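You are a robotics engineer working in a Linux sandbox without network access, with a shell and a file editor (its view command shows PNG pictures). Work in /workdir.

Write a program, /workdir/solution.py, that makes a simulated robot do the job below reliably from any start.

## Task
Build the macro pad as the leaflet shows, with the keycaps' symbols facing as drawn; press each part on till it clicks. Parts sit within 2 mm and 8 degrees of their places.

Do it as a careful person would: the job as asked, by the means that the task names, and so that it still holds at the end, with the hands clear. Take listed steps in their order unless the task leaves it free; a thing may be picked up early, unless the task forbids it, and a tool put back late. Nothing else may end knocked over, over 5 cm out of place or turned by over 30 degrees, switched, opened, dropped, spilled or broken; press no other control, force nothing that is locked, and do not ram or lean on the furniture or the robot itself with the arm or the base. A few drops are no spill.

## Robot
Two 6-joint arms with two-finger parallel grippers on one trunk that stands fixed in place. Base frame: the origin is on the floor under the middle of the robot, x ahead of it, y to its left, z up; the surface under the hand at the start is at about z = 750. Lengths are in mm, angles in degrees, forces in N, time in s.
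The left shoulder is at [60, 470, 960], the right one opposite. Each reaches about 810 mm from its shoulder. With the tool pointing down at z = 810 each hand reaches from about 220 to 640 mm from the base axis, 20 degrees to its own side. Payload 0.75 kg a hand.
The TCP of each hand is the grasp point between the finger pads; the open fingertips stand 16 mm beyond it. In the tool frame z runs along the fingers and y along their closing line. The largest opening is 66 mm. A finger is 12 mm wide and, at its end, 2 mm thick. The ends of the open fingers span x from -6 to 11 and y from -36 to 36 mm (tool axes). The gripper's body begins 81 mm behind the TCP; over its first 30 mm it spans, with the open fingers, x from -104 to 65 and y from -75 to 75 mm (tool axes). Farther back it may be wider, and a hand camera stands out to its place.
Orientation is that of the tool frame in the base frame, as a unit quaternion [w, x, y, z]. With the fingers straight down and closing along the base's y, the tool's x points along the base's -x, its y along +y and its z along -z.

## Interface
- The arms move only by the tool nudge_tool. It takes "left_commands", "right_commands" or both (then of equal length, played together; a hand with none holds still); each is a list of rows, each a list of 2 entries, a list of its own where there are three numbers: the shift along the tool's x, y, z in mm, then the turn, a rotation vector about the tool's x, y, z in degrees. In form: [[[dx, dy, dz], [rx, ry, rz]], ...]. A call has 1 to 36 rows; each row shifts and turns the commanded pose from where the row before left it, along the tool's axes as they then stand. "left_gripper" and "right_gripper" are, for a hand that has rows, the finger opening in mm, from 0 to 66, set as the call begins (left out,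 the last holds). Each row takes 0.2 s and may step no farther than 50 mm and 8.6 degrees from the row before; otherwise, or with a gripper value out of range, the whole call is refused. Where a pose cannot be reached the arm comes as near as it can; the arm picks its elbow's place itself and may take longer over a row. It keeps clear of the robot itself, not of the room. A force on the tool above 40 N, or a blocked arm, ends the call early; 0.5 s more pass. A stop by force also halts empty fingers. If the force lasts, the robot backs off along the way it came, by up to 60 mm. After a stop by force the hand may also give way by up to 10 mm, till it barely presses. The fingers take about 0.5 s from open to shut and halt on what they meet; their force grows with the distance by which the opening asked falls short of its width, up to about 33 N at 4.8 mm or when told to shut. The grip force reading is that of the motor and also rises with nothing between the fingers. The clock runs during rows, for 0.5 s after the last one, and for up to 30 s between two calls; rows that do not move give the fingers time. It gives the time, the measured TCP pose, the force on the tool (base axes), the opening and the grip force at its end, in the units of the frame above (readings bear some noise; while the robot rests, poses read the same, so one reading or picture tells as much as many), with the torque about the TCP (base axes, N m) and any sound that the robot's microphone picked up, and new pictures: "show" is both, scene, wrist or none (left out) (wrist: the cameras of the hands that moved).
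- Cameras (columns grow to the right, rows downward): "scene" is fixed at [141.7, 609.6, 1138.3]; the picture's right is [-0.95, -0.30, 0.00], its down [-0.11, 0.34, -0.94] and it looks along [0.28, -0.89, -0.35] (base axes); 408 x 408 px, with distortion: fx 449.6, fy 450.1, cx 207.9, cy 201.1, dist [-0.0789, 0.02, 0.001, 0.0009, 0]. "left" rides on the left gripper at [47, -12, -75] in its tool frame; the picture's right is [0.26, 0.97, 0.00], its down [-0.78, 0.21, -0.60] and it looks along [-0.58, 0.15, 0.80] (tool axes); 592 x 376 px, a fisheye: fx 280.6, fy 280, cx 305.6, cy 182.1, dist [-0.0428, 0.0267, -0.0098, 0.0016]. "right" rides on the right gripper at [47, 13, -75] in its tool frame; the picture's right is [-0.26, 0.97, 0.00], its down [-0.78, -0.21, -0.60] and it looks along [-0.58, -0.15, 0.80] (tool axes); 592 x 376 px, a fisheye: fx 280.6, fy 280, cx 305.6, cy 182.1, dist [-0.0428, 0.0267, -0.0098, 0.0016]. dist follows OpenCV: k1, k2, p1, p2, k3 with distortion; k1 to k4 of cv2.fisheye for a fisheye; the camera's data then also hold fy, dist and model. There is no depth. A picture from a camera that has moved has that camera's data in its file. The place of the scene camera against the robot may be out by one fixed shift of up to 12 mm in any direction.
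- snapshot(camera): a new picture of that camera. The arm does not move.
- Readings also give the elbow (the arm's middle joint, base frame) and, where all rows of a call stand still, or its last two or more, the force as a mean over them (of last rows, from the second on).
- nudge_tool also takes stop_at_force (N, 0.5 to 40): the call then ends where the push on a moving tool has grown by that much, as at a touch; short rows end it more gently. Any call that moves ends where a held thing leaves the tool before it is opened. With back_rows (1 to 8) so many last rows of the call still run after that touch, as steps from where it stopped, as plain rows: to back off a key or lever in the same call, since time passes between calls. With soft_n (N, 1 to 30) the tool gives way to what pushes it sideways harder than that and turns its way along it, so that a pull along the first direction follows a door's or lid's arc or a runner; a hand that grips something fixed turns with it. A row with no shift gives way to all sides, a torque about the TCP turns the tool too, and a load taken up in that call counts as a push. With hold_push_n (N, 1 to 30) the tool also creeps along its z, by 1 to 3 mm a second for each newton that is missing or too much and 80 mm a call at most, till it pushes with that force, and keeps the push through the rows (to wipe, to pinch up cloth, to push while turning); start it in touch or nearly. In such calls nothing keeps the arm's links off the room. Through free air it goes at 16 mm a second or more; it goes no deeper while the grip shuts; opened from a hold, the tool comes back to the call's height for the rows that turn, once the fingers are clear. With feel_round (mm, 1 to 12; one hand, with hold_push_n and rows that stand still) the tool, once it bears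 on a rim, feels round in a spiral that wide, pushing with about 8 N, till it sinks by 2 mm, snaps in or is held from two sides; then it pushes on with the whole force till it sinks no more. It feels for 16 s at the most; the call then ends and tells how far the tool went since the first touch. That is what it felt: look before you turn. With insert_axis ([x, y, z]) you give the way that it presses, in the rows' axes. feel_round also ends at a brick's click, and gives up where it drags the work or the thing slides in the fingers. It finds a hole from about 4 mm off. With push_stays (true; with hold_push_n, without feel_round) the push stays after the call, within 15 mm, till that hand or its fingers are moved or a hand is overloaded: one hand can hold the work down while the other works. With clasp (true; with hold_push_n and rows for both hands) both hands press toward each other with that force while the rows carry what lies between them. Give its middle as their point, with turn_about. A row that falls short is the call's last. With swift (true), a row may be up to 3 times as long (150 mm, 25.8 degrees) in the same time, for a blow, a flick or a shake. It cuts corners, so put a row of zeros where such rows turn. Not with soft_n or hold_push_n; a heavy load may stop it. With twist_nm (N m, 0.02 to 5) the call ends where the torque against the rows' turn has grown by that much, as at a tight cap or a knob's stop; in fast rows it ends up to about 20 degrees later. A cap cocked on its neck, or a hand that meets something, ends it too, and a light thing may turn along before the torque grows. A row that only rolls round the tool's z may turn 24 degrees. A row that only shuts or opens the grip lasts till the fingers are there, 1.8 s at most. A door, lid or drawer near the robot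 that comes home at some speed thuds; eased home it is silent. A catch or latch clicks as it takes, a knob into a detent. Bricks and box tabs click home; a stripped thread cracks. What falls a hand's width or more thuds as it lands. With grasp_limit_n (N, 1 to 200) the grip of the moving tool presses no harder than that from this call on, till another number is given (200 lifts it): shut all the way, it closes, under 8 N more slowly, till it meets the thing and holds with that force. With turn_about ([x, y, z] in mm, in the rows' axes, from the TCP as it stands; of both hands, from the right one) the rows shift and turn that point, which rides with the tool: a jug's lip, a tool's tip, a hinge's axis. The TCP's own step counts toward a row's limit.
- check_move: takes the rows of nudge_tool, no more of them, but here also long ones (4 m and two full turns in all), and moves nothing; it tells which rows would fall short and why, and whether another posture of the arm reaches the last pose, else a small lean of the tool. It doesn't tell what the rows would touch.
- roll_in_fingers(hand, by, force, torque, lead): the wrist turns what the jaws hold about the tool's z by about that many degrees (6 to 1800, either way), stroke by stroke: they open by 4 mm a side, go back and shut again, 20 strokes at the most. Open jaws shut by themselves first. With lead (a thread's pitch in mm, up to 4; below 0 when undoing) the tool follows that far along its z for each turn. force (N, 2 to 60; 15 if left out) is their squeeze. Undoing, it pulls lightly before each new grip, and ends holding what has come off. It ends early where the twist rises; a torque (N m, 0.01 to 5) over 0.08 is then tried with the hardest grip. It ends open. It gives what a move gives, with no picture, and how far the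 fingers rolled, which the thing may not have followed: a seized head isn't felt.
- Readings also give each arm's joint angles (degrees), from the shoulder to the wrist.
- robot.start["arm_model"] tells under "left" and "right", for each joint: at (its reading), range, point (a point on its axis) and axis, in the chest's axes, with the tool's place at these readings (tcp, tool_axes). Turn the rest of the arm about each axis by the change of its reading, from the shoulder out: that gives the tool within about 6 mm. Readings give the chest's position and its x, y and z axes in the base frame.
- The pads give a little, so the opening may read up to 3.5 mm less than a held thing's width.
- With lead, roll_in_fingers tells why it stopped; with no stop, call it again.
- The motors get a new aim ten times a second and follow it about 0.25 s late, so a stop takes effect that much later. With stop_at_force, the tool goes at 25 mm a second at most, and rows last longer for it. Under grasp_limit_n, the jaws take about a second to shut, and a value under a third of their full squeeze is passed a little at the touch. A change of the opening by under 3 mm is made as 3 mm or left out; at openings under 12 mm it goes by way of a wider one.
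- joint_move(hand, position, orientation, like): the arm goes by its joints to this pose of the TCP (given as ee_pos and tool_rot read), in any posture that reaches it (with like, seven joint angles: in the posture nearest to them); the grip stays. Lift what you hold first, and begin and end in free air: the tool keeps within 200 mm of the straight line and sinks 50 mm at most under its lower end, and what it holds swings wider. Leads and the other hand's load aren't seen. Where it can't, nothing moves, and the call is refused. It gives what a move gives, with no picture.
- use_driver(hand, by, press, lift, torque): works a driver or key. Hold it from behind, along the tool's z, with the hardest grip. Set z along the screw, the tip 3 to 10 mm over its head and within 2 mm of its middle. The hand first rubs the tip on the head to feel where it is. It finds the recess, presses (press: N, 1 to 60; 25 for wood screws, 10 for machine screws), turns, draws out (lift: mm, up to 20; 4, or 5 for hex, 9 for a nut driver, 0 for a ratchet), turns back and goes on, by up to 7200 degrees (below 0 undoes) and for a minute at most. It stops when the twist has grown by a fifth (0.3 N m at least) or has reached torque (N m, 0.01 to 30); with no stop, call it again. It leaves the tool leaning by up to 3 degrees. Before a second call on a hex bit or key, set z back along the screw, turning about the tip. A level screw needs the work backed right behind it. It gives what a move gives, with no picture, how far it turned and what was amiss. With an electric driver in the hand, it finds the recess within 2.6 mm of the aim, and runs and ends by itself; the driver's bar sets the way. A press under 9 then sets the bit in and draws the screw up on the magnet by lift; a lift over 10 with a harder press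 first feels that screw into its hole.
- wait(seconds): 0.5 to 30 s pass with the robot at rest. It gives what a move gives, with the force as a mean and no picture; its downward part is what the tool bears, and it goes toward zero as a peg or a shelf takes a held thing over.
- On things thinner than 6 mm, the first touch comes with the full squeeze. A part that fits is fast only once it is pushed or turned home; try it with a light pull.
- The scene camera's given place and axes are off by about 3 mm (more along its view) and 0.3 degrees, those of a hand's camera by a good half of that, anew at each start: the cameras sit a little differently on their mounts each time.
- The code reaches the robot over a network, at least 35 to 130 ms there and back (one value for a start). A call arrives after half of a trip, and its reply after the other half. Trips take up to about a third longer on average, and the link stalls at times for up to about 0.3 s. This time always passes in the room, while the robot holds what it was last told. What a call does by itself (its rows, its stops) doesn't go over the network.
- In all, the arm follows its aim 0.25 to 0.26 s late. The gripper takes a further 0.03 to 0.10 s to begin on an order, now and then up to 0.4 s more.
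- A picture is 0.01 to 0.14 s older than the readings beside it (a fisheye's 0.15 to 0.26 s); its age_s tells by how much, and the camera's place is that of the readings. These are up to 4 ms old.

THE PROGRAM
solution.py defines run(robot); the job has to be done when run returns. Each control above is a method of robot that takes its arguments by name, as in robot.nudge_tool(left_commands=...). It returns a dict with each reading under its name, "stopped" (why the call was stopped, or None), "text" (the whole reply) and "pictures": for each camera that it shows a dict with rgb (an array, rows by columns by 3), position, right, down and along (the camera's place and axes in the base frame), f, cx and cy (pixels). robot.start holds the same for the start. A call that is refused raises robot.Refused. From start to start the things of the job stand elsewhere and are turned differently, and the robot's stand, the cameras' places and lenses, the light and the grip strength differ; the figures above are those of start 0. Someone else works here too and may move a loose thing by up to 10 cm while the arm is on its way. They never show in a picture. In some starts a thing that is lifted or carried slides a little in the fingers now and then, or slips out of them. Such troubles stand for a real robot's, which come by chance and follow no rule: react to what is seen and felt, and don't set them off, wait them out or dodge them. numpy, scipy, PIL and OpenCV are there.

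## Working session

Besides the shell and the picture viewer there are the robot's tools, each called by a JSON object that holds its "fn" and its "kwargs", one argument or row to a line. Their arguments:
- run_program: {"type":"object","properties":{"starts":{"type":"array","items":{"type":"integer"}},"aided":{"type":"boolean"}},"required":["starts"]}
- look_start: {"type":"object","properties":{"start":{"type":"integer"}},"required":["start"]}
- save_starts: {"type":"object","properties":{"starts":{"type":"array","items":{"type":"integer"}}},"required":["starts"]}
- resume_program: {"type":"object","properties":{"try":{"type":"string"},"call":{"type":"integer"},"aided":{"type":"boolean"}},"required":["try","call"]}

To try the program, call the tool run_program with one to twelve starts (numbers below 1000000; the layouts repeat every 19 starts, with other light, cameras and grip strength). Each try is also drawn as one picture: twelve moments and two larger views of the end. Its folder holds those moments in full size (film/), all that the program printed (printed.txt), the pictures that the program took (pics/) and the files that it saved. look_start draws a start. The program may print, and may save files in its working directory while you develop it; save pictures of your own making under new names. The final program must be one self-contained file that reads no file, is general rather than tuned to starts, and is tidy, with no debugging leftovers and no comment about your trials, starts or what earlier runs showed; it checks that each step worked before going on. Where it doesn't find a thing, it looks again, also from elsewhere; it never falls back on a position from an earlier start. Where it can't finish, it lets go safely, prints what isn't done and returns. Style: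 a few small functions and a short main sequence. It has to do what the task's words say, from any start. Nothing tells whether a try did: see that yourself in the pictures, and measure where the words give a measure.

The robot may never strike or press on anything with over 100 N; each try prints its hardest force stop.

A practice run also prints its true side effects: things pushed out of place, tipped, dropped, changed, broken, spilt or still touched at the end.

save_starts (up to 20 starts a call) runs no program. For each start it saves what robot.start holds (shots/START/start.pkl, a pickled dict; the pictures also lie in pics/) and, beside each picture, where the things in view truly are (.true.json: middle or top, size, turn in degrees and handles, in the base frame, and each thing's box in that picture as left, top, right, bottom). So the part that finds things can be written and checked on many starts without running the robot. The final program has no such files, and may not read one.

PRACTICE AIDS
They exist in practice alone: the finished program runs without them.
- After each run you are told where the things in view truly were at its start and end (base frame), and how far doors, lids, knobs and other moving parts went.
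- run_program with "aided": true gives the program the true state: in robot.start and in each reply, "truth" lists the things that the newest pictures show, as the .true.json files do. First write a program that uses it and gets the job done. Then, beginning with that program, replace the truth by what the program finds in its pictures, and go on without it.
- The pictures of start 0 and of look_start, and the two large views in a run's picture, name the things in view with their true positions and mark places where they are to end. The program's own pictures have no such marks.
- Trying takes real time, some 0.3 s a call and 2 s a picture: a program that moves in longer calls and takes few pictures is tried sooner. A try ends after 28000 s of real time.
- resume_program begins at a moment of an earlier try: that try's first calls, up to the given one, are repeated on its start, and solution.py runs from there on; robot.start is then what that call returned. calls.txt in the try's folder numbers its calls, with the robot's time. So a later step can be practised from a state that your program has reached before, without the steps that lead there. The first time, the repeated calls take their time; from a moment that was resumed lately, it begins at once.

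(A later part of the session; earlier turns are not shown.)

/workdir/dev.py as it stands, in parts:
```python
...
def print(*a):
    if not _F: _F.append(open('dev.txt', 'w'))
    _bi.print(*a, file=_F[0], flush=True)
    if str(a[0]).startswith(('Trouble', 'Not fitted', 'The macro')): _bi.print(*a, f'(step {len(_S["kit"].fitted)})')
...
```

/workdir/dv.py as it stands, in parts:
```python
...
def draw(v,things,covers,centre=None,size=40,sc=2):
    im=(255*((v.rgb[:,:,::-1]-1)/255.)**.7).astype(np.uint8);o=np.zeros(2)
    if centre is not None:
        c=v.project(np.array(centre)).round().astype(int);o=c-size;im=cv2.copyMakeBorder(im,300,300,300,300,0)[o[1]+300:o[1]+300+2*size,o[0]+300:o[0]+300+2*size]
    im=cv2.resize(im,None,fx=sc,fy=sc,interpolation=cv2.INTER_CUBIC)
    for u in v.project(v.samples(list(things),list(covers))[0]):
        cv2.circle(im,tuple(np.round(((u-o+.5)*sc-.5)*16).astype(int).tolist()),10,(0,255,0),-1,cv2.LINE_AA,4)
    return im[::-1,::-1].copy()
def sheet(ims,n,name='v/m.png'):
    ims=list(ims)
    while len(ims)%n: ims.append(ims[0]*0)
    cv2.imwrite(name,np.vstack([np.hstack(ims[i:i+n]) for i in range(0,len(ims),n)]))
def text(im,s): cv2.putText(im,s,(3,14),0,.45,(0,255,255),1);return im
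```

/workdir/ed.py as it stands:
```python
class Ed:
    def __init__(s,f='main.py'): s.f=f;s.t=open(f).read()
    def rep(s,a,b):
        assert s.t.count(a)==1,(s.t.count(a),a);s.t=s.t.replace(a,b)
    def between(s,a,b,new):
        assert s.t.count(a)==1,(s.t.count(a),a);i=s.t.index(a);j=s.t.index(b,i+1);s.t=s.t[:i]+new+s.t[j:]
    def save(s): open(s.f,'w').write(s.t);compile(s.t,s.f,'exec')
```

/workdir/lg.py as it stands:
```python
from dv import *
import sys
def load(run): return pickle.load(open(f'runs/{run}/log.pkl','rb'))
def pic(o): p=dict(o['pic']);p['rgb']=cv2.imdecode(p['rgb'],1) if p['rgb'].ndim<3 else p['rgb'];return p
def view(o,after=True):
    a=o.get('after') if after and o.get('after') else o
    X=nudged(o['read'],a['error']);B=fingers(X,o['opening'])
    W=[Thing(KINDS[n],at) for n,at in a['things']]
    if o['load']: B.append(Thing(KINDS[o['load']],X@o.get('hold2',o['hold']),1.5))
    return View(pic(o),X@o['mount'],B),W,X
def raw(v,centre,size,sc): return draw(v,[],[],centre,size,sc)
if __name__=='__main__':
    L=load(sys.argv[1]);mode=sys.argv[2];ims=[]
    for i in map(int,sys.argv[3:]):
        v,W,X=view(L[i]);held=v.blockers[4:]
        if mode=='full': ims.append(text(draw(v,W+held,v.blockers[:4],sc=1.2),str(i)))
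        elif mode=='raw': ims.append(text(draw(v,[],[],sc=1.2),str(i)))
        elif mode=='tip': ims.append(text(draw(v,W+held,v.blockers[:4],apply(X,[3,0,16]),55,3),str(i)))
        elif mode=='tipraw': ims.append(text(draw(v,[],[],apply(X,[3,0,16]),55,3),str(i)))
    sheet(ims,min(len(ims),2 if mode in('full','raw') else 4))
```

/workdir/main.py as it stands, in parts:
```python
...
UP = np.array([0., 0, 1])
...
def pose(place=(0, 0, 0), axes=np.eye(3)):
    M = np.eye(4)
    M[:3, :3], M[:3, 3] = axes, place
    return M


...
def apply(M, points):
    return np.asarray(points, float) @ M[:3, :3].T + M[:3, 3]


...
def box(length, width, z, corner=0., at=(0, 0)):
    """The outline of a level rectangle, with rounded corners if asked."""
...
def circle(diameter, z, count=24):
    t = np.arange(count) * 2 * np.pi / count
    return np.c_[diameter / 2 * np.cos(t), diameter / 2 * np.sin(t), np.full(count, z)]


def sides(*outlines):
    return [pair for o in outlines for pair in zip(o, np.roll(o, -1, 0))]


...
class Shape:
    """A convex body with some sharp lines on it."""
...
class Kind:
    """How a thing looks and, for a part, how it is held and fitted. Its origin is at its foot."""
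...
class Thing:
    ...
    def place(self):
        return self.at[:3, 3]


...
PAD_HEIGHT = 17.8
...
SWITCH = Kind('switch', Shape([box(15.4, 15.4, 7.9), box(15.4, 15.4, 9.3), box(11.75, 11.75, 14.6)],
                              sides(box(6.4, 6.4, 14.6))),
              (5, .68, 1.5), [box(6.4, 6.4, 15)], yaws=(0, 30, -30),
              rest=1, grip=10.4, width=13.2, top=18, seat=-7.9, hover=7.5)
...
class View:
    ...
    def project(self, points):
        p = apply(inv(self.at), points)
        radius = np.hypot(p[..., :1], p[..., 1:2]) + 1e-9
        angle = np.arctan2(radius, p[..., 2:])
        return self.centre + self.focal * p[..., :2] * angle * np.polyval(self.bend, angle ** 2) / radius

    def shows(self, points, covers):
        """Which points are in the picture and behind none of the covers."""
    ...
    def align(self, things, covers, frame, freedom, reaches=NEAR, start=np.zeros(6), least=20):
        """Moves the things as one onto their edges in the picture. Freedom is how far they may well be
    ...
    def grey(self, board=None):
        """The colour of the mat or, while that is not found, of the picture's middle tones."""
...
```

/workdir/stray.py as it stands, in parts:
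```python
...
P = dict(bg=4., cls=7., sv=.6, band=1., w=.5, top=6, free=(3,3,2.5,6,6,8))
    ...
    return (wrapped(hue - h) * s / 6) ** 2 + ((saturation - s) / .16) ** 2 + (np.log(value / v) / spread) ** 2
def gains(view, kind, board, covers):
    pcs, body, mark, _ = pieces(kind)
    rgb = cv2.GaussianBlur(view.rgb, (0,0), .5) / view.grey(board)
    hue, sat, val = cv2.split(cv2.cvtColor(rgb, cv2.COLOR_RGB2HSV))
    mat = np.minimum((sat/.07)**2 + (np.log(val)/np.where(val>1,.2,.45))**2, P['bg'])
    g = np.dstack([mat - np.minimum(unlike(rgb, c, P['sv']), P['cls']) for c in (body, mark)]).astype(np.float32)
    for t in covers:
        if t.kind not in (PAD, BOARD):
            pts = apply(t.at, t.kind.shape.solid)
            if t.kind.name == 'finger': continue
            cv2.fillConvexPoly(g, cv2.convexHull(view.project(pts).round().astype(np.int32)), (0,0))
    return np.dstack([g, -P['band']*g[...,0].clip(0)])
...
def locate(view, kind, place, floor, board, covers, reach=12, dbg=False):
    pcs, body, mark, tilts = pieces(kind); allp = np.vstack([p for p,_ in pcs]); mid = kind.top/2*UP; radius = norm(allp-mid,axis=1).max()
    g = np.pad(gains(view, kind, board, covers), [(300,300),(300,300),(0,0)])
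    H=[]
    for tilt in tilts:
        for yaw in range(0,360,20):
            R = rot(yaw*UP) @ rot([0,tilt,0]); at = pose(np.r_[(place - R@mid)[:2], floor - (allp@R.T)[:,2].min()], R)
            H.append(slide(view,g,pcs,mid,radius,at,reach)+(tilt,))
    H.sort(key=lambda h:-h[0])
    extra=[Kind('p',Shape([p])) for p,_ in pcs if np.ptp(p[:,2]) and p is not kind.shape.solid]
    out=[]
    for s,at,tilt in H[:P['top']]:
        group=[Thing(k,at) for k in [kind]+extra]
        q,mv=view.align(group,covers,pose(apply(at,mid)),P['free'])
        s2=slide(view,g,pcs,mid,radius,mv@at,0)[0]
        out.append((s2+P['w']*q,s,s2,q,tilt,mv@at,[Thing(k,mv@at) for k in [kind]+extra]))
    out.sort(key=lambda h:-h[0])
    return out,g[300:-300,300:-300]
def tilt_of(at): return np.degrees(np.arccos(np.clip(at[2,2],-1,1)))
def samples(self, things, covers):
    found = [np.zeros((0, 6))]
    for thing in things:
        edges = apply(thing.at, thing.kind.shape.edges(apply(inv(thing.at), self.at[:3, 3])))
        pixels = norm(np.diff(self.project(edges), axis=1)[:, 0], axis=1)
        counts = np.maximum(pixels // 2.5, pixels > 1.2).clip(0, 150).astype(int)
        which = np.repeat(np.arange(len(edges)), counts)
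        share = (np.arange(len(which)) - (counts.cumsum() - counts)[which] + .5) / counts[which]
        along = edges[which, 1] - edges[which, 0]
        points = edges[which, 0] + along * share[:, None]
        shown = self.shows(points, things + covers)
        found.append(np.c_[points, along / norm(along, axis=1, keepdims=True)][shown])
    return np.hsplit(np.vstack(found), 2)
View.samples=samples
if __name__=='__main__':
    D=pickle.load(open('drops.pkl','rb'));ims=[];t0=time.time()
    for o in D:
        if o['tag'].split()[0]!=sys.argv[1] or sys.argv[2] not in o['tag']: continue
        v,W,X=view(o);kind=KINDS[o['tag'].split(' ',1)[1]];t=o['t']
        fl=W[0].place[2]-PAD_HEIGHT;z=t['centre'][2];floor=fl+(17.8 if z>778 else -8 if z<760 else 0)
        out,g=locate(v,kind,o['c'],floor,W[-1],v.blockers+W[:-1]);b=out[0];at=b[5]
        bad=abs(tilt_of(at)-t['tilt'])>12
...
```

View /workdir/v/m.png

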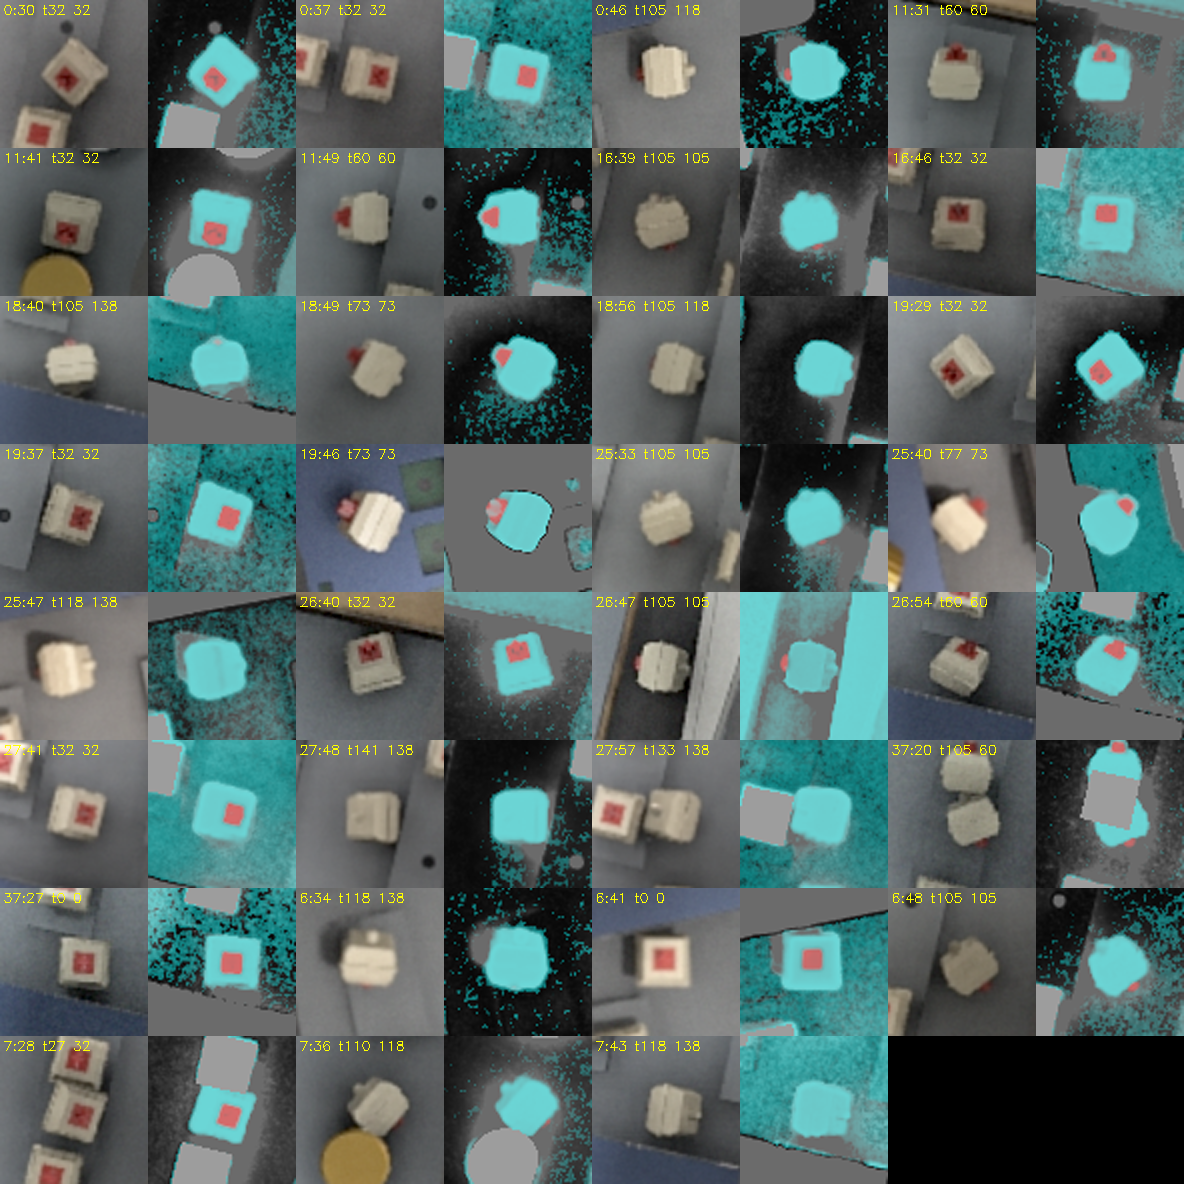

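```bash
cd /workdir && cat > e3.py <<'E'
from ed import Ed
e=Ed('stray.py')
e.rep("self.shows(points, things + covers)","self.shows(points, [Thing(t.kind, t.at, -.4) if t.at is thing.at else t for t in things + covers])")
e.rep("def gains(view, kind, board, covers):","""def grey(view, board, near):
    points = apply(board.at, np.mgrid[-100:101:4, -230:231:4, 0:1].reshape(3, -1).T)
    points = points[view.shows(points, view.blockers+P['W'])]
    points = points[np.argsort(norm(points-near,axis=1))[:200]]
    uv = view.project(points).round().astype(int)
    return np.median(view.rgb[uv[:, 1], uv[:, 0]], axis=0)
def gains(view, kind, board, covers, near):""")
e.rep("view.grey(board)","grey(view,board,near)")
e.rep("gains(view, kind, board, covers), [","gains(view, kind, board, covers, place), [")
e.rep("        out,g=locate","        P['W']=W[:1];out,g=locate")
e.rep("q,mv=view.align(group","""view.moved=1
        q,mv=view.align(group""")
e.rep("View.samples=samples","""View.samples=samples
import main
def moved(things, move):
    new = {id(t.at): move @ t.at for t in things}
    return [Thing(t.kind, new[id(t.at)]) for t in things]
main.moved=moved""")
e.rep("[Thing(k,mv@at) for k in [kind]+extra]","moved(group,mv)")
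e.save()
E
python e3.py; python stray.py over switch
```

```text
0:30 switch 32 -122.0 -> 30 149 [ 0.2  0.4 -1.3] | 32:1.27/1.27/0.71 32:1.01/1.24/0.73 138:1.02/1.03/0.65 60:0.96/1.04/0.62 
0:37 switch 32 -89.0 -> 32 -91 [ 0.3 -0.2  0.4] | 32:1.16/1.22/0.72 60:0.95/1.21/0.57 138:1.01/0.99/0.68 138:0.98/0.99/0.60 
0:46 switch 105 -97.0 -> 108 81 [-0.4 -0.4  0.5] | 105:1.09/1.13/0.80 118:1.09/1.15/0.75 118:1.11/1.14/0.74 118:1.06/1.09/0.44 
11:31 switch 60 -81.0 -> 60 12 [-1.7 -0.2 -2.7] | 60:1.20/1.20/0.75 73:1.08/1.19/0.70 118:1.02/1.02/0.62 138:1.04/1.04/0.52 
11:41 switch 32 180.0 -> 32 179 [-0.8 -0.8  0.1] | 32:0.61/0.68/0.75 32:0.60/0.67/0.74 60:0.49/0.60/0.56 60:0.50/0.53/0.66 
11:49 switch 60 -79.0 -> 59 100 [-2.   0.5 -1.3] | 60:1.10/1.21/0.73 60:1.06/1.20/0.71 73:1.01/1.13/0.79 73:1.01/1.10/0.75 
16:39 switch 105 -61.0 -> 110 35 [-0.8 -0.5  0.2] | 118:1.06/1.08/0.67 118:1.05/1.08/0.39 118:1.04/1.03/0.38 118:1.05/1.03/0.37 
16:46 switch 32 -80.0 -> 29 10 [-0.4 -0.8  1.5] | 32:1.24/1.24/0.71 32:0.99/1.19/0.72 32:1.01/1.18/0.68 138:1.05/1.03/0.64 
18:40 switch 105 110.0 -> 117 -36 [-0.6  1.   0.3] | 118:0.95/0.95/0.45 118:0.94/0.88/0.56 118:0.94/0.93/0.40 118:0.94/0.89/0.47 
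18:49 switch 73 -17.0 -> 73 70 [ 1.9  1.2 -0.7] | 73:1.05/1.02/0.74 60:1.02/1.06/0.66 105:1.01/0.98/0.58 118:0.98/1.00/0.36 
18:56 switch 105 -92.0 -> 111 -94 [ 3.5  0.4 -0.8] | 118:1.21/1.18/0.72 118:1.16/1.13/0.55 118:1.17/1.14/0.52 138:1.16/1.15/0.40 
19:29 switch 32 -130.0 -> 28 141 [0.1 0.6 0.8] | 32:1.09/1.21/0.70 32:1.10/1.20/0.71 138:0.90/0.97/0.64 138:0.93/0.95/0.58 
19:37 switch 32 84.0 -> 31 -96 [-0.7  0.1  0.9] | 32:1.13/1.22/0.75 32:1.05/1.21/0.71 60:0.89/1.01/0.69 138:0.90/0.92/0.63 
19:46 switch 73 -127.0 -> 69 -129 [-0.2  0.4 -1.5] | 60:0.73/0.86/0.66 73:0.87/0.86/0.62 105:0.76/0.72/0.71 105:0.73/0.74/0.49 
25:33 switch 105 34.0 -> 110 34 [ 0.3 -0.2 -0.1] | 118:1.14/1.15/0.74 105:1.10/1.13/0.71 118:1.13/1.14/0.47 118:1.12/1.13/0.45 
25:40 switch 77 32.0 -> 81 128 [1.  1.8 1.2] | 73:0.98/0.91/0.70 105:0.96/0.89/0.64 60:0.96/0.94/0.48 118:0.96/0.94/0.44 
25:47 switch 118 -3.0 -> 132 84 [2.  0.6 0. ] | 138:1.29/1.31/0.60 118:1.26/1.28/0.50 138:1.25/1.24/0.54 138:1.26/1.21/0.46 BAD
26:40 switch 32 -63.0 -> 30 26 [ 1.2  0.8 -0.7] | 32:1.16/1.14/0.72 32:0.95/1.14/0.68 60:0.92/0.99/0.70 138:0.91/0.93/0.74 
26:47 switch 105 -86.0 -> 110 -89 [-0.4 -1.1  0. ] | 105:0.84/0.88/0.80 105:0.89/0.89/0.75 118:0.84/0.88/0.77 118:0.85/0.80/0.60 
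26:54 switch 60 166.0 -> 61 -13 [-0.3 -0.   0.2] | 60:1.16/1.17/0.86 60:0.98/1.17/0.83 73:1.07/1.16/0.84 73:0.94/1.14/0.83 
27:41 switch 32 -91.0 -> 32 -91 [ 1.2 -0.   1. ] | 32:1.16/1.18/0.72 60:0.98/1.20/0.48 138:1.01/1.03/0.65 138:1.01/1.00/0.64 
27:48 switch 141 -79.0 -> 135 99 [ 1.6 -0.9  1.1] | 138:1.35/1.35/0.73 138:1.32/1.34/0.69 138:1.35/1.37/0.51 138:1.26/1.33/0.57 
27:57 switch 133 -90.0 -> 130 88 [ 2.2  0.3 -0.3] | 138:1.32/1.28/0.78 138:1.30/1.31/0.56 118:1.25/1.27/0.57 138:1.25/1.26/0.39 
37:20 switch 105 123.0 -> 105 28 [ 4.1 -1.1 -2.5] | 105:0.56/0.56/0.73 118:0.57/0.56/0.66 32:0.55/0.55/0.64 138:0.54/0.55/0.47 
37:27 switch 0 -81.0 -> 1 -82 [ 3.4 -0.2 -0.7] | 0:0.98/1.05/0.82 0:0.98/1.05/0.82 0:1.03/1.01/0.82 0:1.03/1.01/0.82 
6:34 switch 118 72.0 -> 134 161 [-0.4 -0.7 -3.6] | 138:1.23/1.26/0.57 138:1.28/1.25/0.57 138:1.20/1.23/0.59 138:1.25/1.24/0.54 BAD
6:41 switch 0 -102.0 -> 5 168 [ 0.5 -0.  -1.7] | 0:1.03/1.07/0.67 0:1.03/1.07/0.67 0:0.93/1.07/0.67 0:0.93/1.07/0.67 
6:48 switch 105 -129.0 -> 106 49 [ 2.9 -0.7  1.4] | 105:1.15/1.18/0.82 118:1.19/1.19/0.79 118:1.13/1.14/0.43 118:1.11/1.11/0.45 
7:28 switch 27 -96.0 -> 29 -95 [ 0.3 -1.1 -2.4] | 32:1.07/1.17/0.80 32:1.03/1.14/0.78 0:0.88/0.90/0.76 0:0.88/0.90/0.76 
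7:36 switch 110 152.0 -> 109 69 [2.5 1.3 0. ] | 105:1.01/1.07/0.77 118:1.03/1.07/0.71 118:1.02/1.05/0.47 105:1.01/1.04/0.47 
7:43 switch 118 -86.0 -> 121 -82 [ 3.1  0.2 -0.1] | 118:1.19/1.22/0.69 118:1.14/1.21/0.69 138:1.19/1.23/0.60 118:1.14/1.16/0.55 
11.830128192901611
```

View /workdir/v/m.png

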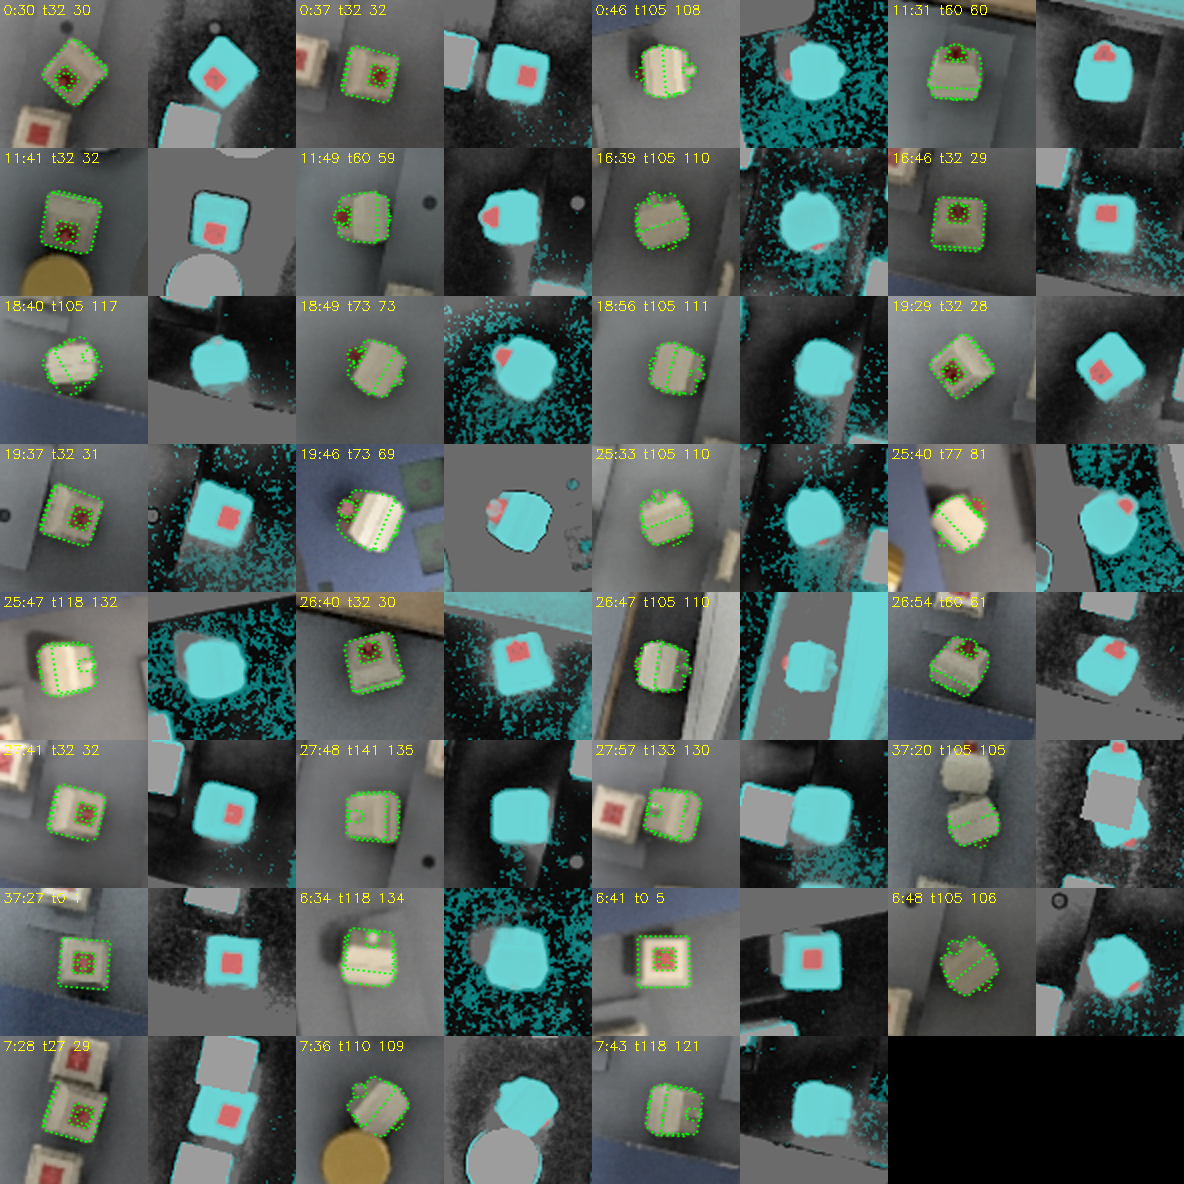

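```bash
cd /workdir && cat > t43.py <<'E'
from stray import *
D=pickle.load(open('drops.pkl','rb'));C=[]
for o in D:
    if o['tag'] not in('over switch','low switch'): continue
    v,W,X=view(o);t=o['t'];fl=W[0].place[2]-PAD_HEIGHT;z=t['centre'][2];floor=fl+(17.8 if z>778 else -8 if z<760 else 0)
    P['W']=W[:1];P['top']=10
    out,g=locate(v,SWITCH,o['c'],floor,W[-1],v.blockers+W[:-1]);b=out[0]
    if abs(tilt_of(b[5])-t['tilt'])<15 and b[3]>.6 and t['tilt']>10: C.append((v,b[5],v.blockers+W[:-1],t['tilt']))
print(len(C))
def model(p):
    post,lb,lz,lt,fw,f0,f1,hb,ht,hz,sw,sz,pz=p
    S=[Shape([circle(post,pz,8),circle(post,lz,8)]),Shape([box(lb,lb,lz),box(lt,lt,f0)],sides(box(lb,lb,lz))),Shape([box(fw,fw,f0),box(fw,fw,f1)]),Shape([box(hb,hb,f1),box(ht,ht,hz)],sides(box(ht,ht,hz),box(6.4,6.4,hz))),Shape([circle(sw,hz,8),circle(sw,sz,8)])]
    return [Kind('p',s) for s in S]
def ev(p):
    K=model(p);Q=[];E=[]
    for v,at,cov,tilt in C:
        q,mv=v.align([Thing(k,at) for k in K],cov,pose(apply(at,9*UP)),(3,3,2.5,6,6,8),(4,3,2));Q.append(q);E.append(tilt_of(mv@at)-tilt)
    return np.mean(Q),np.mean(np.abs(E))
p=np.array([3.6,12.6,3.3,14,15.4,7.9,9.3,14.4,11.75,14.6,4,18,0.]);best=ev(p);print(best)
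for step in (.6,.3):
    for i in (0,1,2,3,5,6,7,8,10,11,12):
        for s in (step,-step):
            ok=False
            while True:
                q=p.copy();q[i]+=s;r=ev(q)
                if r[0]>best[0]+.002: p,best,ok=q,r,True
                else: break
            if ok: break
    print(p,best,flush=True)
K=model(p);ims=[]
for v,at,cov,tilt in C[::2][:24]:
    G=[Thing(k,at) for k in K];q,mv=v.align(G,cov,pose(apply(at,9*UP)),(3,3,2.5,6,6,8),(4,3,2));ims.append(text(draw(v,moved(G,mv),cov,apply(at,9*UP),33,3),f'{tilt} {tilt_of(mv@at):.0f} {q:.2f}'))
sheet(ims,6)
E
time python t43.py
```

```text
49
(np.float64(0.7156005146245916), np.float64(2.3736355931938986))
[ 3.6  12.6   3.3  15.2  15.4   7.9   9.3  15.6  11.75 14.6   4.   18.    0.6 ] (np.float64(0.7651368964499192), np.float64(2.5443166609856114))
[ 3.6  12.6   3.3  15.2  15.4   7.9   9.3  15.3  11.75 14.6   4.   18.    0.6 ] (np.float64(0.7687018785236628), np.float64(2.5919357817712902))
real	1m4.233s
user	1m3.478s
sys	0m0.271s
```

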